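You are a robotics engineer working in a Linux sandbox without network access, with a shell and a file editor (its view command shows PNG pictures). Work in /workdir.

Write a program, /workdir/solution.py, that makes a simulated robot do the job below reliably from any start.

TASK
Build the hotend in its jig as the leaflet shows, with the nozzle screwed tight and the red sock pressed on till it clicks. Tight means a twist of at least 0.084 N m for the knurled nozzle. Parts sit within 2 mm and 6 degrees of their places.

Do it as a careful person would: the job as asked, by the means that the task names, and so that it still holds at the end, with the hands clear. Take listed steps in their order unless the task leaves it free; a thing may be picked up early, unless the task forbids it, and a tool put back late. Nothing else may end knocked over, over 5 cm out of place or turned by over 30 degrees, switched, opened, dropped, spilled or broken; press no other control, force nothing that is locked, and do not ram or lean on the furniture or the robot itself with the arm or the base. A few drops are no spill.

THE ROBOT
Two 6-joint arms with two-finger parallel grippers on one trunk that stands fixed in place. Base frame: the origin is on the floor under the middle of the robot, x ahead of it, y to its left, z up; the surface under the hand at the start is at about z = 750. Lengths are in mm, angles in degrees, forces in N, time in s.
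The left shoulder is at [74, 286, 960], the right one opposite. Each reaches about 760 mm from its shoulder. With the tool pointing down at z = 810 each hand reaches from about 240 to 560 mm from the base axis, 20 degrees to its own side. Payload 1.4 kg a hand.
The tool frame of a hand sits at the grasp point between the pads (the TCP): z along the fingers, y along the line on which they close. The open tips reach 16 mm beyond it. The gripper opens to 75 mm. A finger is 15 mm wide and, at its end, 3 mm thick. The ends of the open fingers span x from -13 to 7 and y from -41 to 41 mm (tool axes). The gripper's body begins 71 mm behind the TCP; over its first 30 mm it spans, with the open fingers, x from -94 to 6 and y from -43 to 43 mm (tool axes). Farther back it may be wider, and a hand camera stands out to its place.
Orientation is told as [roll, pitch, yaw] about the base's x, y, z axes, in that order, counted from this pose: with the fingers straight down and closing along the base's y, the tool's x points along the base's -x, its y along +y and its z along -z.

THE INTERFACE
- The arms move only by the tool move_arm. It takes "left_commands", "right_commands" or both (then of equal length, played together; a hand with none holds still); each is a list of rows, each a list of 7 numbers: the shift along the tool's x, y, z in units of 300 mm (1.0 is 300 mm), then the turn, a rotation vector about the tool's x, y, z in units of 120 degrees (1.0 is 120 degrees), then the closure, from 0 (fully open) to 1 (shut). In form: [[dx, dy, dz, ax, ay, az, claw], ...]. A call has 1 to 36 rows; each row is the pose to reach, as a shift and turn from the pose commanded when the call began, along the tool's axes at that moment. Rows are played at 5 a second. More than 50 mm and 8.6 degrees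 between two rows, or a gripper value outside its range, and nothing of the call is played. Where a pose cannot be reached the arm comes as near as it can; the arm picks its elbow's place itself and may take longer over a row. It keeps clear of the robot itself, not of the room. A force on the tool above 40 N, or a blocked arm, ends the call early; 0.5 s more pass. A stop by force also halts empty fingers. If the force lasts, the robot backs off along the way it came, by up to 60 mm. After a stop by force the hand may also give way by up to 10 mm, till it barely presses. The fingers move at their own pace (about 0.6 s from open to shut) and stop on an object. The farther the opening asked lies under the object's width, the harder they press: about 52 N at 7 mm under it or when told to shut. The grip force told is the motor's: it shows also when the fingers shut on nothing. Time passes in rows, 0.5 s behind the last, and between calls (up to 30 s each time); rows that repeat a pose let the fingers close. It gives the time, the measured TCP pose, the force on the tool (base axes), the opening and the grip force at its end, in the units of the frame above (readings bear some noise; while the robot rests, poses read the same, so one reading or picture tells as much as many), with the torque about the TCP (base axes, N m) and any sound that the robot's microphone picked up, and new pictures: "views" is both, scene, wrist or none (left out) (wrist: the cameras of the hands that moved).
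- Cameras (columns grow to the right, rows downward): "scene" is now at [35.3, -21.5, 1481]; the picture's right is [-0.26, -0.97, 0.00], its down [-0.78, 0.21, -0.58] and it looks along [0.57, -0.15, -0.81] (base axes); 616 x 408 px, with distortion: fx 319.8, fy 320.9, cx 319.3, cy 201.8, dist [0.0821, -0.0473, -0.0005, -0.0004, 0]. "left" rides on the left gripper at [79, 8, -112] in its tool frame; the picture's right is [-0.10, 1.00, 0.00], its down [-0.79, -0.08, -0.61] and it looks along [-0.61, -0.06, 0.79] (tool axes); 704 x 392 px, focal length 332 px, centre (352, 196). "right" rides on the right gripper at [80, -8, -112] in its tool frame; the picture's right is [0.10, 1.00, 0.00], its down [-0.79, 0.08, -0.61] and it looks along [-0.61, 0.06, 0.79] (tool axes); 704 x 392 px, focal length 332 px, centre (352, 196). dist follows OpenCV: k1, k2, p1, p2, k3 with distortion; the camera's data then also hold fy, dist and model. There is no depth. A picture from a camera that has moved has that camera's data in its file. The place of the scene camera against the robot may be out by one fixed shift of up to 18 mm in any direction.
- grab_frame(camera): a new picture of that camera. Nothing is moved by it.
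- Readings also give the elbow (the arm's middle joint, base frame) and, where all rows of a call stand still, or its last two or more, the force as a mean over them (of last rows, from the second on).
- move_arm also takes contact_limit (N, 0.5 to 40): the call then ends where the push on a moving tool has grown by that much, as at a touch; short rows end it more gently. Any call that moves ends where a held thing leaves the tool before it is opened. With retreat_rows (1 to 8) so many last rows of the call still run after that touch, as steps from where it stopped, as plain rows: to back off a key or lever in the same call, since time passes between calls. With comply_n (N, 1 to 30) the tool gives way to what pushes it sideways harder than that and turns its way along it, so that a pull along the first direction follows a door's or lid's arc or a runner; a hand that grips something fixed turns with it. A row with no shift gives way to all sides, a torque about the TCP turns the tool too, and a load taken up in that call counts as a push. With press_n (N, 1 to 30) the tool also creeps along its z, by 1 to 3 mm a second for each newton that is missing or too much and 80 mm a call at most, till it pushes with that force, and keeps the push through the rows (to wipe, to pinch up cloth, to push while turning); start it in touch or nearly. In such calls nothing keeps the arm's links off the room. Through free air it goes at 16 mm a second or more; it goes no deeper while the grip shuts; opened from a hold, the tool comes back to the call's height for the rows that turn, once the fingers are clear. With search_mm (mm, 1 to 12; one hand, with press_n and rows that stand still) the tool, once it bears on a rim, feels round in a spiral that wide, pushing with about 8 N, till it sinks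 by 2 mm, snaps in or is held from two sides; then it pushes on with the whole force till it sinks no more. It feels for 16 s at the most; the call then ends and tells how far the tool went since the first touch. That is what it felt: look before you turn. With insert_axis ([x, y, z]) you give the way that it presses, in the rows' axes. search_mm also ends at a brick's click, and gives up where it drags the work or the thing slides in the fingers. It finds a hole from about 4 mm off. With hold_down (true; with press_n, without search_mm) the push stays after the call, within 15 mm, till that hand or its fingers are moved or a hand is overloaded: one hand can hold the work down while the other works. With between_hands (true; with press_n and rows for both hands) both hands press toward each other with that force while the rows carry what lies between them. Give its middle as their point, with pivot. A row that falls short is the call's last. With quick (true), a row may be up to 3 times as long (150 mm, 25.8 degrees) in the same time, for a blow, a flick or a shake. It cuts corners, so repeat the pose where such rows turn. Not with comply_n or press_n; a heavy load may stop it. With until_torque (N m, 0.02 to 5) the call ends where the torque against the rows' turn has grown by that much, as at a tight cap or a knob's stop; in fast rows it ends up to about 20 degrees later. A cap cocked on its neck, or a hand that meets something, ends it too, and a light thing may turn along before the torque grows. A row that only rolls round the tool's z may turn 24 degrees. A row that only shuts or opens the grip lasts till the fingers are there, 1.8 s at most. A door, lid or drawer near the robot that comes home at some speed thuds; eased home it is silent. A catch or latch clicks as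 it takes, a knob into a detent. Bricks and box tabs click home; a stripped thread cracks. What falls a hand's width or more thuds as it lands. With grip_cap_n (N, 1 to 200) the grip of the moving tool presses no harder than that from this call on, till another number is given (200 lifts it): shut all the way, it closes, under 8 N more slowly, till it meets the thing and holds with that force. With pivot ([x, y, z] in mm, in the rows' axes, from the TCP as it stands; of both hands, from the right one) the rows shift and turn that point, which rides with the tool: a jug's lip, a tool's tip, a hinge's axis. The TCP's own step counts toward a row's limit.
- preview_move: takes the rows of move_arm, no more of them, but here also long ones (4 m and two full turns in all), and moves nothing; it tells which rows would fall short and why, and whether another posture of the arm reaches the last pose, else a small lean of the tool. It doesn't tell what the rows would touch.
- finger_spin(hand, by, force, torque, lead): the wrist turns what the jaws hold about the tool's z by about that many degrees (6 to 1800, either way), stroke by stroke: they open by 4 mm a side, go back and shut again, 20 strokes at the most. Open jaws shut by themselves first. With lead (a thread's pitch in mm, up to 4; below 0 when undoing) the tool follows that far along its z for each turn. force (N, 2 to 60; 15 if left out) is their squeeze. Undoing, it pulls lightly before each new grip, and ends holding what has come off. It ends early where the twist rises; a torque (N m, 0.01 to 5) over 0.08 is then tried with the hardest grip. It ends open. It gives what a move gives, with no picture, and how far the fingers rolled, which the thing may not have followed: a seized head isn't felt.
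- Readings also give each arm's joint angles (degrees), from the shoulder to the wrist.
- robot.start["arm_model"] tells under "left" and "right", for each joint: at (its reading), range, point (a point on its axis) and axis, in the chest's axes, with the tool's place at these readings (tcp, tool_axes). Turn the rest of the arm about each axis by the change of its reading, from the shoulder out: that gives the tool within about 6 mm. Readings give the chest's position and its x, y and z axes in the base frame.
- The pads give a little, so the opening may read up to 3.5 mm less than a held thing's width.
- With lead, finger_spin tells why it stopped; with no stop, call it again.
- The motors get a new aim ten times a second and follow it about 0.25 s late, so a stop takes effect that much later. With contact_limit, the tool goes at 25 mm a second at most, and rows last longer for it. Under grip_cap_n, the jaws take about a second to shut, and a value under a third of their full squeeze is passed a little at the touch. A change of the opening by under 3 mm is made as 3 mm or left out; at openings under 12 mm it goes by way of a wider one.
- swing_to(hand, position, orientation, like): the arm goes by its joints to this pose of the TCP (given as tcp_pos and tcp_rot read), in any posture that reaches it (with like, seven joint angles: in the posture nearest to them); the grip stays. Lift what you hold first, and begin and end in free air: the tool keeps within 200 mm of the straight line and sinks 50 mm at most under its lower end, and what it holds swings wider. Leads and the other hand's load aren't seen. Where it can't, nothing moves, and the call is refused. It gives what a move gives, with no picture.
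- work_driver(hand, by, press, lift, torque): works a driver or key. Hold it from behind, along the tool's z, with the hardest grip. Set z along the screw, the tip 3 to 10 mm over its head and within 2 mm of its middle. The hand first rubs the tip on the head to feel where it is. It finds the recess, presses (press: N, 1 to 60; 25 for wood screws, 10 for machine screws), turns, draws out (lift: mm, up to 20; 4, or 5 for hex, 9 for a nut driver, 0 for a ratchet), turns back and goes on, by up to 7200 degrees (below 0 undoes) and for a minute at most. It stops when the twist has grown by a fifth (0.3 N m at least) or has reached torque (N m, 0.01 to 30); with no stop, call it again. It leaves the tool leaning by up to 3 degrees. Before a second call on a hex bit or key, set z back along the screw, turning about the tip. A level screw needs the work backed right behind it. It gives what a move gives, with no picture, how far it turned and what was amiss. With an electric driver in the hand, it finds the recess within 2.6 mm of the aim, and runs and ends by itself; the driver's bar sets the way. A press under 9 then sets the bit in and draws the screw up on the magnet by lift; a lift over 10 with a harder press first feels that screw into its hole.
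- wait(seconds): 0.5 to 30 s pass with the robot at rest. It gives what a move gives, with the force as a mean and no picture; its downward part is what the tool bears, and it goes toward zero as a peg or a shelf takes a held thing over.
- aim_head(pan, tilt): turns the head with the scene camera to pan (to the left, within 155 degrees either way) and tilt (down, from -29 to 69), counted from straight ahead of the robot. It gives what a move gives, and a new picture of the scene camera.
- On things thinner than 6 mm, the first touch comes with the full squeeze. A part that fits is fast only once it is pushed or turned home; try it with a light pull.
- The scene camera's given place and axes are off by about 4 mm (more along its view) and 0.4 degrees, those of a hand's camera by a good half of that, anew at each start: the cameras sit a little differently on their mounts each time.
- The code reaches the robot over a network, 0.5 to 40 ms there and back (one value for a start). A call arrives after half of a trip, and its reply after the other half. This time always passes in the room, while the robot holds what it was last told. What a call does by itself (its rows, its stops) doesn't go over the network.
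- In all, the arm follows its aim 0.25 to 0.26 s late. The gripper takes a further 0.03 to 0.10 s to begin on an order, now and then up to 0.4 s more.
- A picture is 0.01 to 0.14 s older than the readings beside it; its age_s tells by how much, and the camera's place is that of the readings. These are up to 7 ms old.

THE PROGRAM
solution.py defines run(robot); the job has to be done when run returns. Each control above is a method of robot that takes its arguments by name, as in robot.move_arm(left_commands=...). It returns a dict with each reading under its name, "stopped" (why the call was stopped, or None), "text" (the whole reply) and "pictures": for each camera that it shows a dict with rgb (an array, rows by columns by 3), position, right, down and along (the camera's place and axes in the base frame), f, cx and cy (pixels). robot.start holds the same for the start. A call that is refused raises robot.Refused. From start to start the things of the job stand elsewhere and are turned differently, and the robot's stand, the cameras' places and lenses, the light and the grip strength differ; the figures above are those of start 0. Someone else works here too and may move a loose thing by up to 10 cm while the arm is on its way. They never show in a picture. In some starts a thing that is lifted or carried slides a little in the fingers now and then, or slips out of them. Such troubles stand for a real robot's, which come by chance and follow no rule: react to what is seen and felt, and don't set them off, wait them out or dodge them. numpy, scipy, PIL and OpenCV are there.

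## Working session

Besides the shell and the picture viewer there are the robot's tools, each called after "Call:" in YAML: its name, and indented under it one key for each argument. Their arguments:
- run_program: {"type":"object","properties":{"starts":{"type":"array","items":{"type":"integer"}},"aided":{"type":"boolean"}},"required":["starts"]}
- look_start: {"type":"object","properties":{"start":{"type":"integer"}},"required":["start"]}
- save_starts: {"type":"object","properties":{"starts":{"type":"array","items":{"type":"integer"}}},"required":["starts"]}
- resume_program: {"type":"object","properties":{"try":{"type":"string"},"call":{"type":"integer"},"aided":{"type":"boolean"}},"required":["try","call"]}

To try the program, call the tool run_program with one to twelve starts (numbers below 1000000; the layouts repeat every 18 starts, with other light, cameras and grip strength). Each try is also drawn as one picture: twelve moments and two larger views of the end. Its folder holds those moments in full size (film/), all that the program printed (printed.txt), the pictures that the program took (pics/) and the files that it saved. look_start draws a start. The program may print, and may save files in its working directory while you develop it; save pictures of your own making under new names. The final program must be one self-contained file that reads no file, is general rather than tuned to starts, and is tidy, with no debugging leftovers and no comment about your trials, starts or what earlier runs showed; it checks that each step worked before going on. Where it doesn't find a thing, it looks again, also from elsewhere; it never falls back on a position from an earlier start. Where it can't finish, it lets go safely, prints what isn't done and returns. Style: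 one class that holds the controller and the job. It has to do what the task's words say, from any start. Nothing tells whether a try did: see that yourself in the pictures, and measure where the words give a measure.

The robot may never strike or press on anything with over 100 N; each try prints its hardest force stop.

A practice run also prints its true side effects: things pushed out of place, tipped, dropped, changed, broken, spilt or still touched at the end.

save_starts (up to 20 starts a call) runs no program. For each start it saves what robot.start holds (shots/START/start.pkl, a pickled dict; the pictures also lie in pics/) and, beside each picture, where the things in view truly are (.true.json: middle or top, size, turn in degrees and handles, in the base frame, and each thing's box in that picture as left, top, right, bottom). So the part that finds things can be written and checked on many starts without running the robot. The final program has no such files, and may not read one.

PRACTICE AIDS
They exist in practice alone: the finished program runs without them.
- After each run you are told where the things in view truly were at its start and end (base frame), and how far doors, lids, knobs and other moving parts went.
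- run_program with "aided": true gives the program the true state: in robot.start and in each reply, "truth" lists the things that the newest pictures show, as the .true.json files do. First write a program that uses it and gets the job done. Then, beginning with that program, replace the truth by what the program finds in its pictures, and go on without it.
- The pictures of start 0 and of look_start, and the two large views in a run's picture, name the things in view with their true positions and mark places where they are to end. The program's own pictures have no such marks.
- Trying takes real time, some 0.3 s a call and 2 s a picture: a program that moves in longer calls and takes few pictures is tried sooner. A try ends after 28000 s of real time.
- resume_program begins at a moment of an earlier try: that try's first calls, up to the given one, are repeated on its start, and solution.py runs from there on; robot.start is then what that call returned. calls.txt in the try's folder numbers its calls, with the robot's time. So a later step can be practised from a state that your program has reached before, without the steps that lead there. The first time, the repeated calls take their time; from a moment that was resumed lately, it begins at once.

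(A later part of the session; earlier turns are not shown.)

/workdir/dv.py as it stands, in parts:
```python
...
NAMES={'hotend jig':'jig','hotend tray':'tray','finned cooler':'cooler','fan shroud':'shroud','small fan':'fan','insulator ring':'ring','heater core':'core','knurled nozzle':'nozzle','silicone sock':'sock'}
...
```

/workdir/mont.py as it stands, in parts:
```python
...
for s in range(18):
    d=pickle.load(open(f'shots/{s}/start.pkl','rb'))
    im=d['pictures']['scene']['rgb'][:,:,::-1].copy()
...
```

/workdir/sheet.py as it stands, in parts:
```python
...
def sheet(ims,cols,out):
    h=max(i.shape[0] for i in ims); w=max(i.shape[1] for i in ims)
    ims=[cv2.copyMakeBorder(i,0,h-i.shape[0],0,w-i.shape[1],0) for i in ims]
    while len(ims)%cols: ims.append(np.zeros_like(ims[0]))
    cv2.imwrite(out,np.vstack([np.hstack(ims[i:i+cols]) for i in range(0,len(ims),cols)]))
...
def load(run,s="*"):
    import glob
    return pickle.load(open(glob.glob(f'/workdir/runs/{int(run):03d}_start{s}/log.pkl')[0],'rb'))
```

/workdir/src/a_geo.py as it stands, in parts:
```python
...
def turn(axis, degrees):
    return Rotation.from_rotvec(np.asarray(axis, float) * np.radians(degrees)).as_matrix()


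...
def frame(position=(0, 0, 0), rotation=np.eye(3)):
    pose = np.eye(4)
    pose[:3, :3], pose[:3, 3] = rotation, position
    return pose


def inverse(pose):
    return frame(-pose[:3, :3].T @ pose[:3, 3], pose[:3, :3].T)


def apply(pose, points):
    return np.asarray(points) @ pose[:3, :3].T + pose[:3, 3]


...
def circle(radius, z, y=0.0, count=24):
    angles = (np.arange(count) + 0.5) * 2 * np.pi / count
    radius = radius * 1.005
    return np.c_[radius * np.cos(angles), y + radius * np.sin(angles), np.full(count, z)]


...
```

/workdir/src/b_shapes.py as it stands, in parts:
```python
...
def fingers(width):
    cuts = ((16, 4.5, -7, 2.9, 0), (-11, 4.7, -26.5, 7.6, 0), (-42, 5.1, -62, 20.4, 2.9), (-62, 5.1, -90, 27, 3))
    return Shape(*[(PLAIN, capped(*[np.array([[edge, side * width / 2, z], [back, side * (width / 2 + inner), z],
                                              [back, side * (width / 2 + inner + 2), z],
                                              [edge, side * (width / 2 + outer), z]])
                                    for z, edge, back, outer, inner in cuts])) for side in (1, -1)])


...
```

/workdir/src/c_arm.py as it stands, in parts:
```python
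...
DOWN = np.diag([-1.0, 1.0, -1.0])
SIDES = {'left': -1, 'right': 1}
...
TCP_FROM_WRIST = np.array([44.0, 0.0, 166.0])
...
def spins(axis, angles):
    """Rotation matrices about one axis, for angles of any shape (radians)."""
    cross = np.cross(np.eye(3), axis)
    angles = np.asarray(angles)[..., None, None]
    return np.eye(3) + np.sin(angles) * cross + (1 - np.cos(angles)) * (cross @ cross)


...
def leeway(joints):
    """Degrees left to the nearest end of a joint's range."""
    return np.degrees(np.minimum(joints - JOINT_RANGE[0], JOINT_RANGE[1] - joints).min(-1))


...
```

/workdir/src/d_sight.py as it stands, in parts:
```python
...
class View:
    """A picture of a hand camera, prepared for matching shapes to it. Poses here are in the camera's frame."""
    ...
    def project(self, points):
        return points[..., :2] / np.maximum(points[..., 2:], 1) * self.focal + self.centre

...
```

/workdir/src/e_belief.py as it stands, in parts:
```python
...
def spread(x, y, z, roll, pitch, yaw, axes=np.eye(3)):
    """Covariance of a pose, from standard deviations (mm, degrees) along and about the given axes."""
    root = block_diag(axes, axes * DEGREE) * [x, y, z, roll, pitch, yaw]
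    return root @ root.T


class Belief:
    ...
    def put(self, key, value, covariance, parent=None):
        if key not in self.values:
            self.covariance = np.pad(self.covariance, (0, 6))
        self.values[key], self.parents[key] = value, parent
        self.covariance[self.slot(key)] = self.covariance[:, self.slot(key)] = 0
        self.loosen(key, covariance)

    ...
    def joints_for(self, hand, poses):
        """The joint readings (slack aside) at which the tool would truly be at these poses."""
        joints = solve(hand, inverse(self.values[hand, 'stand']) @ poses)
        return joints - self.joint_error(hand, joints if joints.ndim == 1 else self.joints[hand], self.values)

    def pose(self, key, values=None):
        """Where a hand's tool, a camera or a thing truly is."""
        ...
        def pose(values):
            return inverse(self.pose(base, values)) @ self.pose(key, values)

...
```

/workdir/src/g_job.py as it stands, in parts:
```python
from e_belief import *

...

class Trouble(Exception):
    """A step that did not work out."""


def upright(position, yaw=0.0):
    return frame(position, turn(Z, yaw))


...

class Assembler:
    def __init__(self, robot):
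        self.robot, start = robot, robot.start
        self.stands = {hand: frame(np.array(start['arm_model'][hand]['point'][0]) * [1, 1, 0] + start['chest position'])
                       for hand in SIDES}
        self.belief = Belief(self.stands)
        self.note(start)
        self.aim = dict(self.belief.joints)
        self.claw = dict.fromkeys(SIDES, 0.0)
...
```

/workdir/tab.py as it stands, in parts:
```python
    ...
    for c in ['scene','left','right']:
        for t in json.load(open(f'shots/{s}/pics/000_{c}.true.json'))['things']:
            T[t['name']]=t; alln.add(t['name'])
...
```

Call:
run_program:
  starts: [9,11,12,14,15,17]
  aided: true

```text
start 9: the program ran to its end; ended at 26 s after 24 calls; force stops 0; side effects: none; picture: runs/008_start9/film.png
truly, at the start (base frame, mm): hotend jig middle [493.0, -93.0, 772.0], turned 180.0 degrees; finned cooler middle [514.0, 40.0, 778.0], turned 161.0 degrees; fan shroud middle [479.0, 93.0, 767.0], turned -90.0 degrees; small fan middle [479.0, 150.0, 769.0], turned -90.0 degrees; insulator ring middle [463.0, 200.0, 759.0], turned -90.0 degrees; heater core middle [422.0, 314.0, 760.0], turned -151.0 degrees; knurled nozzle middle [421.0, 207.0, 756.0], turned -98.0 degrees; silicone sock middle [496.0, 269.0, 765.0], turned -124.0 degrees; leaflet middle [626.0, -115.0, 919.0], turned -90.0 degrees; battery cell middle [470.0, 425.0, 759.0], turned 0.0 degrees; battery cell middle [460.0, 390.0, 759.0], turned 0.0 degrees; pasted board middle [475.0, 500.0, 756.0], turned -86.0 degrees; rough bracket middle [470.0, 620.0, 771.0], turned -90.0 degrees; hotend tray middle [479.0, 155.0, 763.0], turned -90.0 degrees; soldering iron cord middle [556.0, -278.0, 756.0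]; soldering iron middle [575.0, -340.0, 789.0], turned -90.0 degrees
truly, at the end (base frame, mm): hotend jig middle [493.0, -93.0, 772.0], turned 180.0 degrees; finned cooler middle [514.0, 40.0, 778.0], turned 161.0 degrees; fan shroud middle [479.0, 93.0, 767.0], turned -90.0 degrees; small fan middle [479.0, 150.0, 769.0], turned -90.0 degrees; insulator ring middle [463.0, 200.0, 759.0], turned -90.0 degrees; heater core middle [422.0, 314.0, 760.0], turned -151.0 degrees; knurled nozzle middle [421.0, 207.0, 756.0], turned -98.0 degrees; silicone sock middle [496.0, 269.0, 765.0], turned -124.0 degrees; battery cell middle [460.0, 390.0, 759.0], turned 0.0 degrees; battery cell middle [470.0, 425.0, 759.0], turned 0.0 degrees; soldering iron middle [575.0, -340.0, 789.0], turned -90.0 degrees; hotend tray middle [479.0, 155.0, 763.0], turned -90.0 degrees; test fan middle [569.0, 340.0, 792.0], turned to 0.0 degrees (shut 0.0, open 360.0); iron rest middle [550.0, -340.0, 774.0], turned -90.0 degrees; soldering iron cord middle [556.0, -278.0, 756.0]; pasted board middle [475.0, 500.0, 756.0], turned -86.0 degrees
truly, parts that move: test fan turns from 0 (shut) to 360 (open) degrees: 0 at the start, 0 to 0 on the way, 0 at the end; bench power supply volts dial turns from 0 (shut) to 180 (open) degrees: 0 at the start, 0 to 0 on the way, 0 at the end; insert press knob slides from 0 (shut) to 75 (open) mm: -0 at the start, -0 to -0 on the way, -0 at the end; bench power supply output button slides from 0 (shut) to 3 (open) mm: -0 at the start, -0 to -0 on the way, -0 at the end; bench power supply power switch turns from -7 (shut) to 7 (open) degrees: -7 at the start, -7 to -7 on the way, -7 at the end; cell charger test button slides from 0 (shut) to 3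 (open) mm: -0 at the start, -0 to -0 on the way, -0 at the end
calls 24 looks 8 real 51 cpu 8

start 11: the program ran to its end; ended at 37 s after 39 calls; force stops 0; side effects: none; picture: runs/008_start11/film.png
truly, at the start (base frame, mm): hotend jig middle [478.0, -140.0, 772.0], turned -90.0 degrees; finned cooler middle [498.0, -42.0, 778.0], turned 149.0 degrees; fan shroud middle [479.0, 43.0, 767.0], turned -90.0 degrees; small fan middle [479.0, 100.0, 769.0], turned -90.0 degrees; insulator ring middle [463.0, 150.0, 759.0], turned -90.0 degrees; heater core middle [459.0, 237.0, 762.0], turned 88.0 degrees; knurled nozzle middle [430.0, 202.0, 762.0], turned -3.0 degrees; silicone sock middle [495.0, 241.0, 765.0], turned -90.0 degrees; rough bracket middle [470.0, 570.0, 771.0], turned -90.0 degrees; pasted board middle [475.0, 450.0, 756.0], turned -86.0 degrees; leaflet middle [626.0, -165.0, 919.0], turned -90.0 degrees; battery cell middle [470.0, 375.0, 759.0], turned 0.0 degrees; battery cell middle [460.0, 340.0, 759.0], turned 0.0 degrees; reflow hot plate start button middle [502.0, 625.0, 778.0], slid to -0.0 (shut 0.0, open 3.0); hotend tray middle [479.0, 105.0, 763.0], turned -90.0 degrees; cell charger test button middle [580.0, 490.0, 775.0], slid to -0.0 (shut 0.0, open 3.0)
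truly, at the end (base frame, mm): hotend jig middle [478.0, -140.0, 772.0], turned -90.0 degrees; finned cooler middle [498.0, -42.0, 778.0], turned 149.0 degrees; fan shroud middle [479.0, 43.0, 767.0], turned -90.0 degrees; small fan middle [479.0, 100.0, 769.0], turned -90.0 degrees; insulator ring middle [463.0, 150.0, 759.0], turned -90.0 degrees; heater core middle [459.0, 237.0, 762.0], turned 88.0 degrees; knurled nozzle middle [430.0, 202.0, 762.0], turned -3.0 degrees; silicone sock middle [495.0, 241.0, 765.0], turned -90.0 degrees; soldering iron middle [575.0, -390.0, 789.0], turned -90.0 degrees; soldering iron cord middle [556.0, -328.0, 756.0]; insert press knob middle [666.0, 80.0, 980.0], slid to -0.0 (shut 0.0, open 75.0); iron rest middle [550.0, -390.0, 774.0], turned -90.0 degrees; leaflet middle [626.0, -165.0, 919.0], turned -90.0 degrees; hotend tray middle [479.0, 105.0, 763.0], turned -90.0 degrees; test fan middle [569.0, 290.0, 792.0], turned to 0.0 degrees (shut 0.0, open 360.0); red plug middle [424.0, -653.0, 755.0], turned 1.0 degrees
truly, parts that move: reflow hot plate start button slides from 0 (shut) to 3 (open) mm: -0 at the start, -0 to -0 on the way, -0 at the end; cell charger test button slides from 0 (shut) to 3 (open) mm: -0 at the start, -0 to -0 on the way, -0 at the end; test fan turns from 0 (shut) to 360 (open) degrees: 0 at the start, 0 to 0 on the way, 0 at the end; bench power supply volts dial turns from 0 (shut) to 180 (open) degrees: 0 at the start, 0 to 0 on the way, 0 at the end; insert press knob slides from 0 (shut) to 75 (open) mm: -0 at the start, -0 to -0 on the way, -0 at the end; bench power supply output button slides from 0 (shut) to 3 (open) mm: -0 at the start, -0 to -0 on the way, -0 at the end; bench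 power supply power switch turns from -7 (shut) to 7 (open) degrees: -7 at the start, -7 to -7 on the way, -7 at the end
calls 39 looks 14 real 74 cpu 9

start 12: the program ran to its end; ended at 25 s after 24 calls; force stops 0; side effects: none; picture: runs/008_start12/film.png
truly, at the start (base frame, mm): hotend jig middle [481.0, -137.0, 772.0], turned 17.0 degrees; finned cooler middle [423.0, 8.0, 774.0], turned -159.0 degrees; fan shroud middle [497.0, 96.0, 767.0], turned -180.0 degrees; small fan middle [479.0, 150.0, 769.0], turned -90.0 degrees; insulator ring middle [463.0, 200.0, 759.0], turned -90.0 degrees; heater core middle [517.0, 203.0, 762.0], turned 28.0 degrees; knurled nozzle middle [445.0, 278.0, 760.0], turned 15.0 degrees; silicone sock middle [495.0, 291.0, 765.0], turned -90.0 degrees; hotend tray middle [479.0, 155.0, 763.0], turned -90.0 degrees; battery cell middle [460.0, 390.0, 759.0], turned 0.0 degrees; leaflet middle [626.0, -115.0, 919.0], turned -90.0 degrees; test fan middle [569.0, 340.0, 792.0], turned to 0.0 degrees (shut 0.0, open 360.0); battery cell middle [470.0, 425.0, 759.0], turned 0.0 degrees; insert press knob middle [666.0, 130.0, 980.0], slid to -0.0 (shut 0.0, open 75.0); bench power supply output button middle [655.0, 298.0, 835.0], slid to -0.0 (shut 0.0, open 3.0); soldering iron cord middle [556.0, -278.0, 756.0]
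truly, at the end (base frame, mm): hotend jig middle [481.0, -137.0, 772.0], turned 17.0 degrees; finned cooler middle [423.0, 8.0, 774.0], turned -159.0 degrees; fan shroud middle [497.0, 96.0, 767.0], turned -180.0 degrees; small fan middle [479.0, 150.0, 769.0], turned -90.0 degrees; insulator ring middle [463.0, 200.0, 759.0], turned -90.0 degrees; heater core middle [517.0, 203.0, 762.0], turned 28.0 degrees; knurled nozzle middle [445.0, 278.0, 760.0], turned 15.0 degrees; silicone sock middle [495.0, 291.0, 765.0], turned -90.0 degrees; battery cell middle [460.0, 390.0, 759.0], turned 0.0 degrees; battery cell middle [470.0, 425.0, 759.0], turned 0.0 degrees; soldering iron middle [575.0, -340.0, 789.0], turned -90.0 degrees; hotend tray middle [479.0, 155.0, 763.0], turned -90.0 degrees; iron rest middle [550.0, -340.0, 774.0], turned -90.0 degrees; test fan middle [569.0, 340.0, 792.0], turned to 0.0 degrees (shut 0.0, open 360.0); soldering iron cord middle [556.0, -278.0, 756.0]; pasted board middle [475.0, 500.0, 756.0], turned -86.0 degrees
truly, parts that move: test fan turns from 0 (shut) to 360 (open) degrees: 0 at the start, 0 to 0 on the way, 0 at the end; insert press knob slides from 0 (shut) to 75 (open) mm: -0 at the start, -0 to -0 on the way, -0 at the end; bench power supply output button slides from 0 (shut) to 3 (open) mm: -0 at the start, -0 to -0 on the way, -0 at the end; cell charger test button slides from 0 (shut) to 3 (open) mm: -0 at the start, -0 to -0 on the way, -0 at the end; bench power supply volts dial turns from 0 (shut) to 180 (open) degrees: 0 at the start, 0 to 0 on the way, 0 at the end; bench power supply power switch turns from -7 (shut) to 7 (open) degrees: -7 at the start, -7 to -7 on the way, -7 at the end
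calls 24 looks 8 real 48 cpu 7

start 14: the program ran to its end; ended at 24 s after 24 calls; force stops 0; side effects: none; picture: runs/008_start14/film.png
truly, at the start (base frame, mm): hotend jig middle [415.0, -122.0, 772.0], turned -136.0 degrees; finned cooler middle [456.0, 37.0, 778.0], turned 155.0 degrees; fan shroud middle [429.0, 93.0, 767.0], turned -90.0 degrees; small fan middle [429.0, 150.0, 769.0], turned -90.0 degrees; insulator ring middle [413.0, 200.0, 759.0], turned -90.0 degrees; heater core middle [447.0, 235.0, 762.0], turned -90.0 degrees; knurled nozzle middle [485.0, 204.0, 760.0], turned -1.0 degrees; silicone sock middle [445.0, 291.0, 765.0], turned -90.0 degrees; hotend tray middle [429.0, 155.0, 763.0], turned -90.0 degrees; leaflet middle [576.0, -115.0, 919.0], turned -90.0 degrees; battery cell middle [410.0, 390.0, 759.0], turned 0.0 degrees; test fan middle [519.0, 340.0, 792.0], turned to 0.0 degrees (shut 0.0, open 360.0); insert press knob middle [616.0, 130.0, 980.0], slid to -0.0 (shut 0.0, open 75.0); battery cell middle [420.0, 425.0, 759.0], turned 0.0 degrees; bench power supply output button middle [605.0, 298.0, 835.0], slid to -0.0 (shut 0.0, open 3.0); bench power supply volts dial middle [599.0, 372.0, 825.0], turned to 0.0 degrees (shut 0.0, open 180.0)
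truly, at the end (base frame, mm): hotend jig middle [415.0, -122.0, 772.0], turned -136.0 degrees; finned cooler middle [456.0, 37.0, 778.0], turned 155.0 degrees; fan shroud middle [429.0, 93.0, 767.0], turned -90.0 degrees; small fan middle [429.0, 150.0, 769.0], turned -90.0 degrees; insulator ring middle [413.0, 200.0, 759.0], turned -90.0 degrees; heater core middle [447.0, 235.0, 762.0], turned -90.0 degrees; knurled nozzle middle [485.0, 204.0, 760.0], turned -1.0 degrees; silicone sock middle [445.0, 291.0, 765.0], turned -90.0 degrees; battery cell middle [410.0, 390.0, 759.0], turned 0.0 degrees; soldering iron middle [525.0, -340.0, 789.0], turned -90.0 degrees; battery cell middle [420.0, 425.0, 759.0], turned 0.0 degrees; test fan middle [519.0, 340.0, 792.0], turned to 0.0 degrees (shut 0.0, open 360.0); hotend tray middle [429.0, 155.0, 763.0], turned -90.0 degrees; iron rest middle [500.0, -340.0, 774.0], turned -90.0 degrees; soldering iron cord middle [506.0, -278.0, 756.0]; pasted board middle [425.0, 500.0, 756.0], turned -86.0 degrees
truly, parts that move: test fan turns from 0 (shut) to 360 (open) degrees: 0 at the start, 0 to 0 on the way, 0 at the end; insert press knob slides from 0 (shut) to 75 (open) mm: -0 at the start, -0 to -0 on the way, -0 at the end; bench power supply output button slides from 0 (shut) to 3 (open) mm: -0 at the start, -0 to -0 on the way, -0 at the end; bench power supply volts dial turns from 0 (shut) to 180 (open) degrees: 0 at the start, 0 to 0 on the way, 0 at the end; cell charger test button slides from 0 (shut) to 3 (open) mm: -0 at the start, -0 to -0 on the way, -0 at the end; bench power supply power switch turns from -7 (shut) to 7 (open) degrees: -7 at the start, -7 to -7 on the way, -7 at the end
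calls 24 looks 8 real 45 cpu 7

start 15: the program ran to its end; ended at 26 s after 24 calls; force stops 0; side effects: none; picture: runs/008_start15/film.png
truly, at the start (base frame, mm): hotend jig middle [501.0, -272.0, 772.0], turned -126.0 degrees; finned cooler middle [540.0, -147.0, 778.0], turned -18.0 degrees; fan shroud middle [515.0, -60.0, 767.0], turned -95.0 degrees; small fan middle [520.0, -4.0, 769.0], turned -95.0 degrees; insulator ring middle [508.0, 48.0, 759.0], turned -95.0 degrees; heater core middle [584.0, 79.0, 760.0], turned -51.0 degrees; knurled nozzle middle [442.0, 70.0, 756.0], turned 20.0 degrees; silicone sock middle [548.0, 135.0, 765.0], turned -95.0 degrees; rough bracket middle [520.0, 470.0, 771.0], turned -90.0 degrees; pasted board middle [525.0, 350.0, 756.0], turned -86.0 degrees; battery cell middle [520.0, 275.0, 759.0], turned 0.0 degrees; reflow hot plate start button middle [552.0, 525.0, 778.0], slid to -0.0 (shut 0.0, open 3.0); battery cell middle [510.0, 240.0, 759.0], turned 0.0 degrees; leaflet middle [676.0, -265.0, 919.0], turned -90.0 degrees; hotend tray middle [520.0, 1.0, 763.0], turned -95.0 degrees; cell charger test button middle [630.0, 390.0, 775.0], slid to -0.0 (shut 0.0, open 3.0)
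truly, at the end (base frame, mm): hotend jig middle [501.0, -272.0, 772.0], turned -126.0 degrees; finned cooler middle [540.0, -147.0, 778.0], turned -18.0 degrees; fan shroud middle [515.0, -60.0, 767.0], turned -95.0 degrees; small fan middle [520.0, -4.0, 769.0], turned -95.0 degrees; insulator ring middle [508.0, 48.0, 759.0], turned -95.0 degrees; heater core middle [584.0, 79.0, 760.0], turned -51.0 degrees; knurled nozzle middle [442.0, 70.0, 756.0], turned 20.0 degrees; silicone sock middle [548.0, 135.0, 765.0], turned -95.0 degrees; battery cell middle [510.0, 240.0, 759.0], turned 0.0 degrees; battery cell middle [520.0, 275.0, 759.0], turned 0.0 degrees; pasted board middle [525.0, 350.0, 756.0], turned -86.0 degrees; test fan middle [619.0, 190.0, 792.0], turned to 0.0 degrees (shut 0.0, open 360.0); leaflet middle [676.0, -265.0, 919.0], turned -90.0 degrees; cell charger test button middle [630.0, 390.0, 775.0], slid to -0.0 (shut 0.0, open 3.0); soldering iron cord middle [606.0, -428.0, 756.0]; soldering iron middle [625.0, -490.0, 789.0], turned -90.0 degrees
truly, parts that move: reflow hot plate start button slides from 0 (shut) to 3 (open) mm: -0 at the start, -0 to -0 on the way, -0 at the end; cell charger test button slides from 0 (shut) to 3 (open) mm: -0 at the start, -0 to -0 on the way, -0 at the end; test fan turns from 0 (shut) to 360 (open) degrees: 0 at the start, 0 to 0 on the way, 0 at the end; insert press knob slides from 0 (shut) to 75 (open) mm: -0 at the start, -0 to -0 on the way, -0 at the end; bench power supply output button slides from 0 (shut) to 3 (open) mm: -0 at the start, -0 to -0 on the way, -0 at the end; bench power supply volts dial turns from 0 (shut) to 180 (open) degrees: 0 at the start, 0 to 0 on the way, 0 at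 the end; bench power supply power switch turns from -7 (shut) to 7 (open) degrees: -7 at the start, -7 to -7 on the way, -7 at the end
calls 24 looks 8 real 51 cpu 8

start 17: the program ran to its end; ended at 26 s after 24 calls; force stops 0; side effects: none; picture: runs/008_start17/film.png
truly, at the start (base frame, mm): hotend jig middle [501.0, -92.0, 772.0], turned -177.0 degrees; finned cooler middle [579.0, -53.0, 767.0], turned 71.0 degrees; fan shroud middle [529.0, 93.0, 767.0], turned -90.0 degrees; small fan middle [529.0, 150.0, 769.0], turned -90.0 degrees; insulator ring middle [513.0, 200.0, 759.0], turned -90.0 degrees; heater core middle [561.0, 224.0, 762.0], turned 176.0 degrees; knurled nozzle middle [511.0, 263.0, 776.0], turned -90.0 degrees; silicone sock middle [545.0, 291.0, 765.0], turned -90.0 degrees; battery cell middle [520.0, 425.0, 759.0], turned 0.0 degrees; battery cell middle [510.0, 390.0, 759.0], turned 0.0 degrees; pasted board middle [525.0, 500.0, 756.0], turned -86.0 degrees; rough bracket middle [520.0, 620.0, 771.0], turned -90.0 degrees; hotend tray middle [529.0, 155.0, 763.0], turned -90.0 degrees; leaflet middle [676.0, -115.0, 919.0], turned -90.0 degrees; cell charger test button middle [630.0, 540.0, 775.0], slid to -0.0 (shut 0.0, open 3.0)
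truly, at the end (base frame, mm): hotend jig middle [501.0, -92.0, 772.0], turned -177.0 degrees; finned cooler middle [579.0, -53.0, 767.0], turned 71.0 degrees; fan shroud middle [529.0, 93.0, 767.0], turned -90.0 degrees; small fan middle [529.0, 150.0, 769.0], turned -90.0 degrees; insulator ring middle [513.0, 200.0, 759.0], turned -90.0 degrees; heater core middle [561.0, 224.0, 762.0], turned 176.0 degrees; knurled nozzle middle [511.0, 263.0, 776.0], turned -90.0 degrees; silicone sock middle [545.0, 291.0, 765.0], turned -90.0 degrees; battery cell middle [510.0, 390.0, 759.0], turned 0.0 degrees; battery cell middle [520.0, 425.0, 759.0], turned 0.0 degrees; soldering iron middle [625.0, -340.0, 789.0], turned -90.0 degrees; hotend tray middle [529.0, 155.0, 763.0], turned -90.0 degrees; iron rest middle [600.0, -340.0, 774.0], turned -90.0 degrees; test fan middle [619.0, 340.0, 792.0], turned to 0.0 degrees (shut 0.0, open 360.0); pasted board middle [525.0, 500.0, 756.0], turned -86.0 degrees; soldering iron cord middle [606.0, -278.0, 756.0]
truly, parts that move: cell charger test button slides from 0 (shut) to 3 (open) mm: -0 at the start, -0 to -0 on the way, -0 at the end; test fan turns from 0 (shut) to 360 (open) degrees: 0 at the start, 0 to 0 on the way, 0 at the end; bench power supply output button slides from 0 (shut) to 3 (open) mm: -0 at the start, -0 to -0 on the way, -0 at the end; bench power supply volts dial turns from 0 (shut) to 180 (open) degrees: 0 at the start, 0 to 0 on the way, 0 at the end; insert press knob slides from 0 (shut) to 75 (open) mm: -0 at the start, -0 to -0 on the way, -0 at the end; bench power supply power switch turns from -7 (shut) to 7 (open) degrees: -7 at the start, -7 to -7 on the way, -7 at the end
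calls 24 looks 8 real 50 cpu 7
```

```bash
cd /workdir; cat >> dv.py <<'EOF'
import glob
def looks(run,s):
    d=glob.glob(f'/workdir/runs/{int(run):03d}_start{s}')[0]; L=pickle.load(open(d+'/looks.pkl','rb'))
    for l in L: l['file']=f"{d}/pics/{l['n']:03d}_{l['hand']}.png"
    return L
def view(l):
    v=View({**l['pic'],'rgb':cv2.imread(l['file'])[:,:,::-1]},l['white']); v.hand=l['hand']; v.camera=(v.hand,'camera'); v.fingers=fingers(l['width']); return v
def raw(l,z=1,crop=None):
    im=cv2.imread(l['file'])[::-1,::-1]
    if crop: im=im[crop[1]:crop[3],crop[0]:crop[2]]
    im=cv2.resize(np.ascontiguousarray(im),None,fx=z,fy=z,interpolation=cv2.INTER_CUBIC if z>1 else cv2.INTER_AREA); cv2.putText(im,str(l['n']),(3,14),0,0.5,(0,255,255),1); return im
EOF
cat > t5.py <<'EOF'
from dv import *
L=looks(8,11); ims=[]
for l in (L[9],L[11],L[12],L[13]):
    v=view(l); B=l['belief']; T=inverse(B.pose(v.camera))@B.pose('right'); im=(255*(v.rgb[:,:,::-1]/255)**.6).astype(np.uint8).copy()
    for x in range(-150,101,50):
        for z in range(-250,1,50):
            p=v.project(apply(T,[x,0,z])); cv2.circle(im,tuple(int(a) for a in p),2,(0,0,255) if x==0 or z==0 else (0,255,255),-1)
    if l is L[12] or l is L[13]:
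      for y in range(-100,101,50):
        for z in range(-250,1,50):
            p=v.project(apply(T,[-44,y,z])); cv2.circle(im,tuple(int(a) for a in p),2,(255,0,0),-1)
    ims.append(cv2.resize(im[::-1,::-1][:,180:620],None,fx=1.4,fy=1.4))
sheet(ims,2,'v/a.png')
EOF
python3 t5.py
```

```text
[ WARN:0@0.394] global loadsave.cpp:275 findDecoder imread_('/workdir/runs/008_start11/pics/030_left.png'): can't open/read file: check file path/integrity
Traceback (most recent call last):
  File "/workdir/t5.py", line 4, in <module>
    v=view(l); B=l['belief']; T=inverse(B.pose(v.camera))@B.pose('right'); im=(255*(v.rgb[:,:,::-1]/255)**.6).astype(np.uint8).copy()
  File "/workdir/dv.py", line 27, in view
    v=View({**l['pic'],'rgb':cv2.imread(l['file'])[:,:,::-1]},l['white']); v.hand=l['hand']; v.camera=(v.hand,'camera'); v.fingers=fingers(l['width']); return v
                             ~~~~~~~~~~~~~~~~~~~~~^^^^^^^^^^
TypeError: 'NoneType' object is not subscriptable
```

View /workdir/v/a.png

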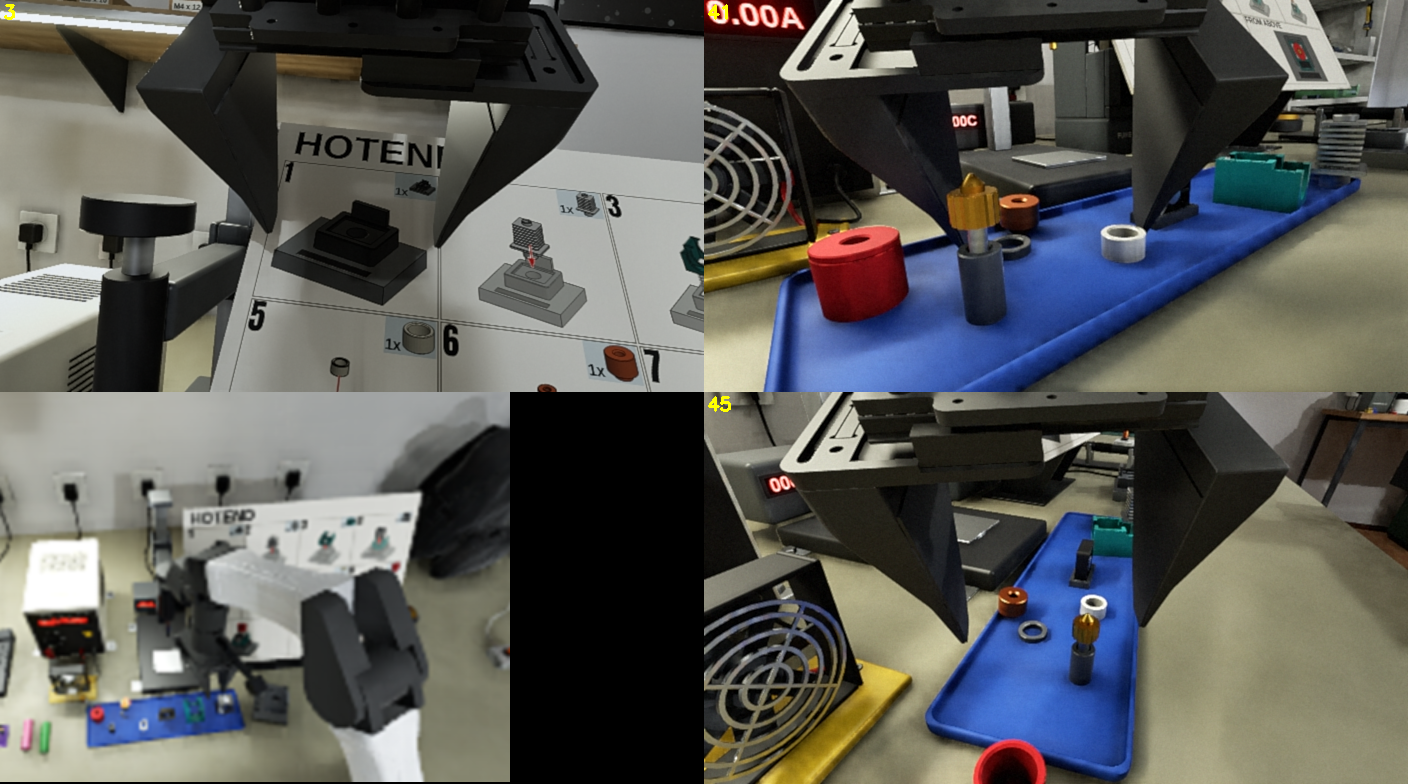

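```bash
cd /workdir; ls runs/008_start11/pics/*.png | xargs -n1 basename | tr '\n' ' '; python3 -c "
from dv import *
print([(l['n'],l['hand'][0]) for l in looks(8,11)])"
```

```text
000_left.png 000_right.png 000_scene.png 001_left.png 002_right.png 008_right.png 011_right.png 015_right.png 020_left.png 023_left.png 027_left.png 033_left.png 035_left.png 038_left.png 041_left.png 043_left.png 045_left.png [(1, 'l'), (2, 'r'), (7, 'r'), (10, 'r'), (13, 'r'), (17, 'l'), (20, 'l'), (23, 'l'), (28, 'l'), (30, 'l'), (33, 'l'), (35, 'l'), (37, 'l'), (39, 'l')]
```

```bash
cd /workdir; python3 - <<'EOF'
s=open('dv.py').read()
s=s.replace("""    for l in L: l['file']=f"{d}/pics/{l['n']:03d}_{l['hand']}.png"
""","""    F=sorted([f for f in glob.glob(d+'/pics/*.png') if '/000_' not in f and 'scene' not in f],key=lambda f:int(f.split('/')[-1].split('_')[0]))
    for l,f in zip(L[::-1],F[::-1]): l['file']=f
""")
open('dv.py','w').write(s)
EOF
python3 t5.py && echo ok
```

```text
ok
```

View /workdir/v/a.png

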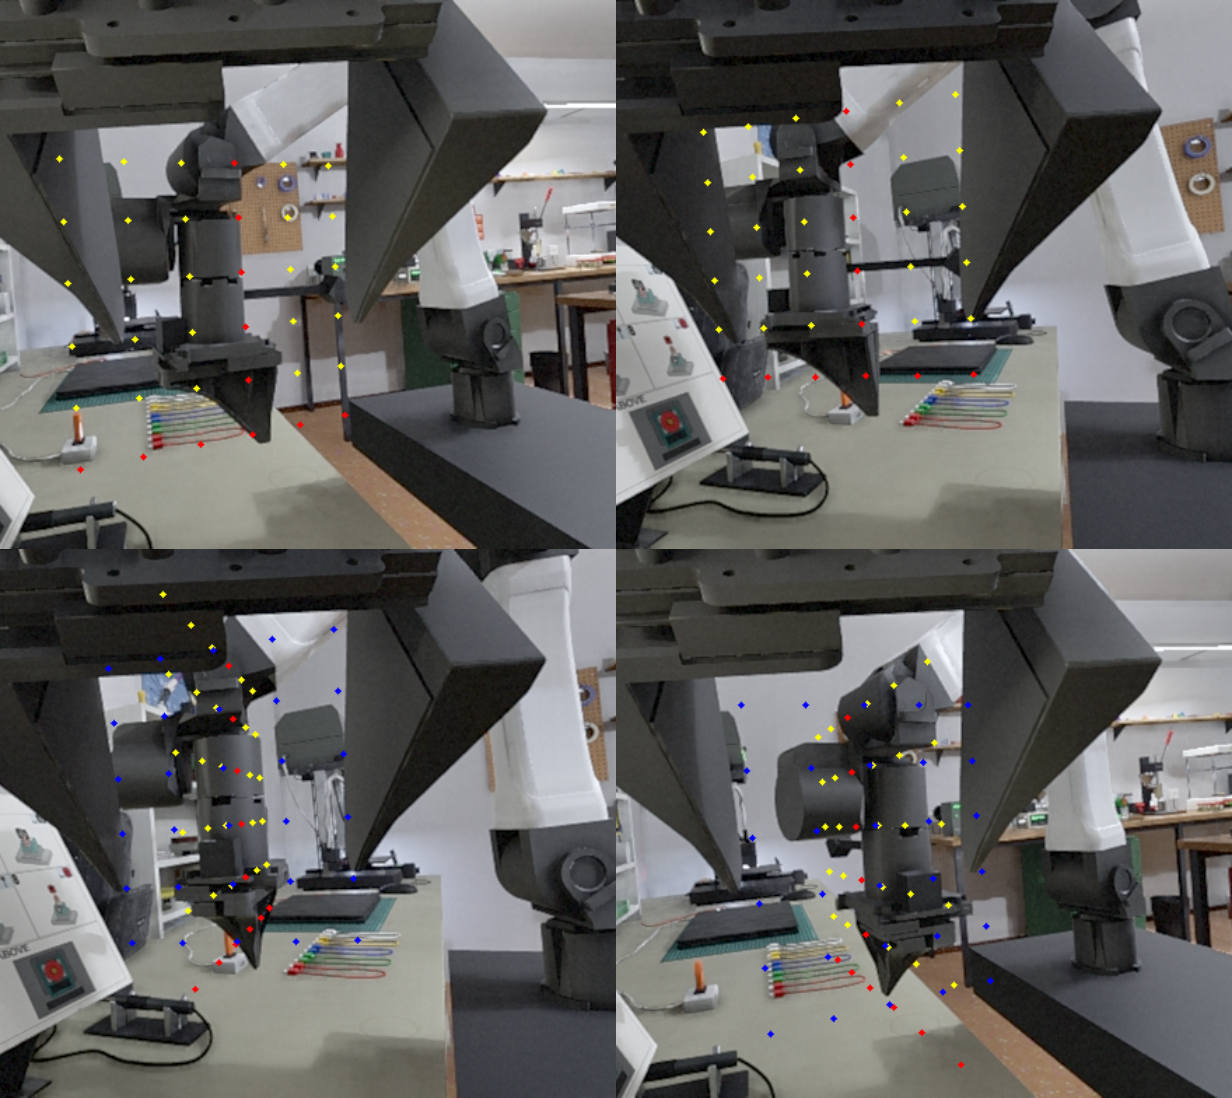

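```bash
cd /workdir
cat > src/f_plan.py <<'EOF'
from e_belief import *
from collections import namedtuple

BENCH = 750.0
OPENING = 75.0
# support, seat: the part it sits on and where. entry: how far above the seat it first meets a rim. short: how far
# above the seat it is let go. ways: equal ways round. grips: closing direction, width and point on the part.
Part = namedtuple('Part', 'support seat entry short ways grips bites squeeze')
PARTS = {
    'cooler': Part('jig', (0, 7.45, 13.8), 13, 0, 2, [(0, 22, (0, 0, 38)), (90, 28, (0, 0, 38))], (7, 4), 25),
    'shroud': Part('cooler', (0, -6.85, 15.4), 32, 0, 1, [(a, 37, (0, 3, 20)) for a in (90, 270)], (8, 4), 20),
    'fan': Part('shroud', (0, -12.7, 2.7), 26, 9, 1, [(a, w, (0, 0, 24)) for a, w in ((0, 10), (90, 30), (180, 10), (270, 30))], (5, 3), 15),
    'ring': Part('cooler', (0, 0, 44.5), 3.5, 0, 36, [(0, 18, (0, 0, 6))], (3.5, 2), 20),
    'core': Part('ring', (0, 0, 5.7), 4.3, 0, 36, [(0, 20, (0, 0, 10.5))], (5, 3), 25),
    'nozzle': Part('core', (0, 0, -14.2), 30.2, 10, 36, [(0, 12.6, (0, 0, 34.5))], (3.5, 2), 40),
    'sock': Part('core', (0, 0, 4.3), 25, 6, 36, [(0, 26, (0, 0, 15))], (7, 4), 10),
}
Grasp = namedtuple('Grasp', 'pose width gap cost')


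def upright(position, yaw=0.0):
    return frame(position, turn(Z, yaw))


def hand_pose(position, yaw=0.0, pitch=0.0):
    """A tool pose: fingers down, leaned by `pitch` about the closing line, then turned about the vertical."""
    return frame(position, turn(Z, yaw) @ turn(Y, pitch) @ DOWN)


def shifted(pose, shift):
    return frame(pose[:3, 3] + shift, pose[:3, :3])


def finger_points(width):
    heights = np.array([16, 12, 7, 1, -5, -11, -20, -30, -42, -52])
    back, thick = (np.interp(-heights, [-16, 11, 42, 62], sizes) for sizes in ([-7, -26.5, -64, -90], [2.9, 7.6, 20.4, 27]))
    return np.concatenate([np.c_[4.7 + (back - 4.7) * share, side * (width / 2 + thick * out), heights] for side in (1, -1)
                           for share, out in ((0, 0), (0, 1), (0.33, 0.7), (0.67, 0.4), (1, 0.2))])


def lattice(*sides):
    return np.stack(np.meshgrid(*sides), -1).reshape(-1, len(sides))


BODY = np.r_[lattice(np.linspace(-94, 6, 5), np.linspace(-45, 45, 5), [-64, -100]),
             lattice([20, 45], [0], [-118]), lattice([72, 100], [-22, 0, 22], [-108, -142])]


def grasps_of(name):
    part, corners, grasps = PARTS[name], SHAPES[name].corners, []
    for direction, width, point in part.grips:
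        for pitch in range(-135, 136, 5):
            for rank, bite in enumerate(part.bites):
                pose = hand_pose(point, direction, pitch) @ frame([2, 0, bite - 16])
                x, y, z = apply(inverse(pose), corners).T
                if not ((np.abs(y) > width / 2 + 1) & (z < 18) & (x < 6.5) & (x > 0.9 * z - 23)).any():
                    grasps += [Grasp(pose, width, gap, 0.5 * rank + cost) for gap, cost in ((12, 0), (6, 0.7))]
    return grasps


class Terrain:
    """What the hand has to keep clear of: the known things as a height map, and the gear behind them as a wall."""
    CORNER, SIZE, MARGINS = np.array([100, -600]), (1200, 700), (0, 1, 3, 7)

    def __init__(self, poses, without):
        self.back = max(poses[name][0, 3] for name in ('jig', 'tray')) + 62
        self.press = poses['tray'][1, 3]
        heights = np.full(self.SIZE, BENCH, np.float32)
        heights[:, int(self.back + 8 - self.CORNER[0]):] = BENCH + 5
        triangles = np.concatenate([apply(pose, SHAPES[name].triangles) for name, pose in poses.items() if name not in without])
        for triangle in triangles[np.argsort(triangles[..., 2].max(1))]:
            cv2.fillConvexPoly(heights, np.int32((triangle[:, :2] - self.CORNER) * 8), float(triangle[:, 2].max()), shift=3)
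        self.heights = [cv2.dilate(heights, cv2.getStructuringElement(cv2.MORPH_ELLIPSE, (2 * m + 1,) * 2)) for m in self.MARGINS]

    def above(self, points, level=0):
        """How far points lie above the map, as widened by the margin of that level."""
        cells = np.clip((points[..., :2] - self.CORNER + 0.5).astype(int), 0, np.array(self.SIZE[::-1]) - 1)
        return points[..., 2] - self.heights[level][cells[..., 1], cells[..., 0]]

    def before_wall(self, points):
        lean = np.maximum(points[..., 2] - BENCH - 55, 0) * 0.45
        wall = self.back + np.where(np.abs(points[..., 1] - self.press) < 110, np.minimum(lean, 35), lean)
        return np.where(points[..., 2] < BENCH + 30, 30, wall - points[..., 0])

    def cost(self, hand, poses, joints, widths):
        """A price for holding the tool at each of these poses; about 10 and more where it would touch."""
        def placed(points):
            return points @ poses[:, :3, :3].transpose(0, 2, 1) + poses[:, None, :3, 3]

        shut = finger_points(0)
        tips = placed(shut + (finger_points(1) - shut) * widths[:, None, None])
        wrist = spins(Z, SIDES[hand] * joints[:, 0]) @ spins(Y, joints[:, 1:4].sum(1) - np.pi)
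        motor = placed(-TCP_FROM_WRIST[None]) + lattice([-30, 105], [-30, 30], [-33, 45]) @ wrist.transpose(0, 2, 1)
        body = np.concatenate([placed(BODY), motor], 1)
        cost = 0
        for level, (weight, need) in enumerate(((4, 0.3), (1, 0.8), (0.4, 1.3))):
            cost = cost + weight * np.clip(need - self.above(tips, level).min(1), 0, 4)
        lowest, nearest = self.above(body, 3).min(1), self.before_wall(np.concatenate([body, tips], 1)).min(1)
        return cost + (np.maximum(12 - lowest, 0) / 4) ** 2 + (np.maximum(15 - nearest, 0) / 10) ** 2
EOF
python3 - <<'EOF'
s=open('/workdir/src/g_job.py').read()
a=s.index("BENCH = "); b=s.index("class Trouble")
s=s[:a].replace('e_belief','f_plan')+s[b:]
a=s.index("def upright("); b=s.index("class Assembler")
s=s[:a]+s[b:]
s+='''
    # ---- Planning ----

    def terrain(self, *without):
        return Terrain({name: self.belief.pose(name) for name in SHAPES if name in self.belief.values}, without)

    def costs(self, terrain, hand, poses, widths):
        """The price of each tool pose, counting the reach to it and to a hover above it."""
        joints = self.belief.joints_for(hand, poses)
        hover = poses + np.outer([0, 0, 30, 0], [0, 0, 0, 1])
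        room = np.minimum(leeway(joints), leeway(self.belief.joints_for(hand, hover)) + 1)
        costs, usable = np.full(len(poses), np.inf), (room > 1.5) & (poses[:, 2, 2] < -0.25)
        if usable.any():
            lean = np.degrees(np.arctan2(poses[usable, 2, 0], -poses[usable, 2, 2]))
            costs[usable] = (terrain.cost(hand, poses[usable], joints[usable], widths[usable]) + 5 / room[usable]
                             + ((lean + 10) / 40) ** 2 + (poses[usable, 2, 1] / 0.2) ** 2)
        return costs

    def options(self, terrain, name, grasps, pose, hands=SIDES):
        """For each hand and grasp, the lowest price of holding a part at a pose, and the tool pose that has it."""
        ways = np.array([pose @ upright(0 * Z, yaw) for yaw in np.arange(PARTS[name].ways) * 360 / PARTS[name].ways])
        poses = ways[None] @ np.array([grasp.pose for grasp in grasps])[:, None]
        widths = np.repeat([grasp.width + grasp.gap for grasp in grasps], len(ways))
        costs = np.array([self.costs(terrain, hand, poses.reshape(-1, 4, 4), widths).reshape(poses.shape[:2]) for hand in hands])
        return costs.min(2), poses[np.arange(len(grasps)), costs.argmin(2)]

    def seat_of(self, name):
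        return self.belief.pose(PARTS[name].support) @ frame(PARTS[name].seat)

    def stages(self, name, terrain):
        """Poses on the free bench before the tray in which a part can be put down, to be taken anew."""
        spots = lattice(np.arange(290, min(terrain.back - 170, 370), 30), np.arange(-120, 121, 40), [BENCH])
        ring = circle(1, 0)[None] * np.array([0, 15, 30, 45])[:, None, None]
        spots = np.array([spot for spot in spots if terrain.above(spot + ring, 3).min() > -1])
        spots = [spots[np.linalg.norm(spots[:, :2] - [330, y], axis=1).argmin()] for y in (-50, 50)]
        if name == 'nozzle':
            lying = frame(Z * 6.3, turn(Y, 82.5)) @ frame(-Z * 32)
            return [upright(spot, yaw) @ lying for spot in spots for yaw in range(0, 360, 20)]
        return [upright(spot, yaw) for spot in spots for yaw in range(0, max(360 // PARTS[name].ways, 15), 15)]

    def plan(self, name):
        """The next move of a part on its way to its seat: hand, grasp, tool poses at both ends, and the stage on
        which it is put down (None for the seat)."""
        grasps, terrain = grasps_of(name), self.terrain(name)
        own = np.array([grasp.cost for grasp in grasps]) + 3
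        start, takes = self.options(terrain, name, grasps, self.belief.pose(name))
        places = [shifted(self.seat_of(name), Z * PARTS[name].short)]
        costs, puts = self.options(terrain, name, grasps, places[0])
        costs, puts, rest = costs[None], puts[None], np.zeros(1)
        if (start + own + costs).min() > 7:
            places += self.stages(name, terrain)
            costs, puts = (np.array(each) for each in zip(*[self.options(terrain, name, grasps, place) for place in places]))
            hops = np.array([(costs + own + each).min((1, 2)) for each in costs])
            rest = np.r_[0, (hops + np.r_[0, hops[1:, 0]]).min(1)[1:]]
        total = start + own + costs + rest[:, None, None]
        place, side, k = np.unravel_index(total.argmin(), total.shape)
        if not total.min() < 40:
            raise Trouble(f'no grasp of the {name} is in reach')
        self.total = total.min(), start[side, k], costs[place, side, k], rest[place]
        return list(SIDES)[side], grasps[k], takes[side, k], puts[place, side, k], places[place] if place else None
'''
open('/workdir/src/g_job.py','w').write(s)
EOF
cat > t6.py <<'EOF'
from dv import *; from g_job import *
import sys
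class R: pass
def ypr(T): return np.round(Rotation.from_matrix(T[:3,:3]@DOWN).as_euler('ZYX',degrees=True)[:2]).astype(int)
for s in map(int,sys.argv[1:]):
    r=R(); r.start=pickle.load(open(f'shots/{s}/start.pkl','rb')); j=Assembler(r); import json
    tr={NAMES.get(t['name']):t for c in('scene','left','right') for t in (lambda d:d if isinstance(d,list) else d.get('things',d))(json.load(open(f'shots/{s}/pics/000_{c}.true.json')))}
    for n in SHAPES:
        t=tr[n]; T=frame(t['centre'],turn(Z,t['yaw'])@turn(X,t['tilt']))@frame(-Z*t['size'][2]/2)
        if n in('jig','tray'): T[2,3]=750
        j.belief.put(n,T,spread(*[1]*6))
    o=[]
    for n in PARTS:
        for k in range(3):
            t0=time.time()
            try: h,g,a,b,st=j.plan(n)
            except Trouble as e: o.append(f'{n} FAIL'); break
            o.append(f'{n[:3]} {h[0]}{ypr(a)}>{ypr(b)} {j.total[1]:.1f}+{j.total[2]:.1f}'+(f' {time.time()-t0:.0f}s' if time.time()-t0>2 else ''))
            if st is None: break
            j.belief.put(n,st,spread(*[1]*6))
        j.belief.put(n,j.seat_of(n),spread(*[1]*6))
    print(s,*o,sep=' | ')
EOF
export OPENBLAS_NUM_THREADS=1; python3 t6.py 0 2 5 9 17
```

```text
0 | coo r[ 16 -15]>[  7 -15] 0.1+0.1 | shr r[  4 -25]>[  7 -25] 0.3+0.2 | fan r[  4 -26]>[  7 -25] 0.3+0.2 | rin r[ 14 -15]>[ -3 -15] 0.5+0.3 | cor r[  9 -35]>[-33 -40] 0.6+0.6 | noz r[ 34 -25]>[ -3 -25] 0.3+0.2 | soc r[ 34 -35]>[-23 -35] 0.6+0.5
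2 | coo r[  0 -25]>[ 77 -25] 0.2+0.2 | shr r[ -7 -15]>[ 77 -15] 0.2+0.1 | fan l[  0 -51]>[-103  -50] 1.1+1.4 | rin r[ 40 -25]>[ 47 -25] 0.3+0.2 | cor l[-84 -35]>[-53 -40] 0.5+0.8 | noz l[89  5]>[-40  -7] 4.6+0.1 6s | noz r[-40  27]>[ 57 -55] 1.1+1.4 | soc l[ 22 -40]>[-53 -40] 0.6+0.8
5 | coo r[  1 -20]>[ 73 -20] 0.1+0.2 | shr r[  1 -20]>[-107  -20] 0.7+1.6 | fan r[  1 -16]>[-107  -15] 1.4+1.3 | rin r[ 71 -10]>[ 53 -10] 0.1+0.1 | cor r[  5 -25]>[-37 -25] 0.4+0.2 | noz l[85 12]>[-57 -75] 5.1+2.7 6s | soc r[ 61 -20]>[  3 -20] 0.2+0.2
9 | coo r[ 71 -25]>[ 90 -25] 0.4+0.3 | shr l[  0 -35]>[-90 -35] 0.5+0.7 | fan l[  0 -36]>[-90 -35] 0.5+0.6 | rin l[-60 -30]>[-70 -30] 0.5+0.8 | cor l[110  -7]>[-40 -30] 0.5+0.5 | noz l[ -8 -37]>[-160   45] 0.8+2.3 | soc l[-44 -30]>[-40 -30] 0.3+0.5
17 | cooler FAIL | shr l[  0 -35]>[-87 -35] 0.5+0.8 | fan l[  0 -36]>[-87 -35] 0.5+0.7 | rin l[-40 -30]>[-67 -30] 0.5+0.9 | cor l[ -3 -35]>[-47 -35] 0.5+0.5 | noz l[ 30 -35]>[-47 -35] 0.5+0.6 | soc l[  0 -30]>[-47 -30] 0.3+0.7
```

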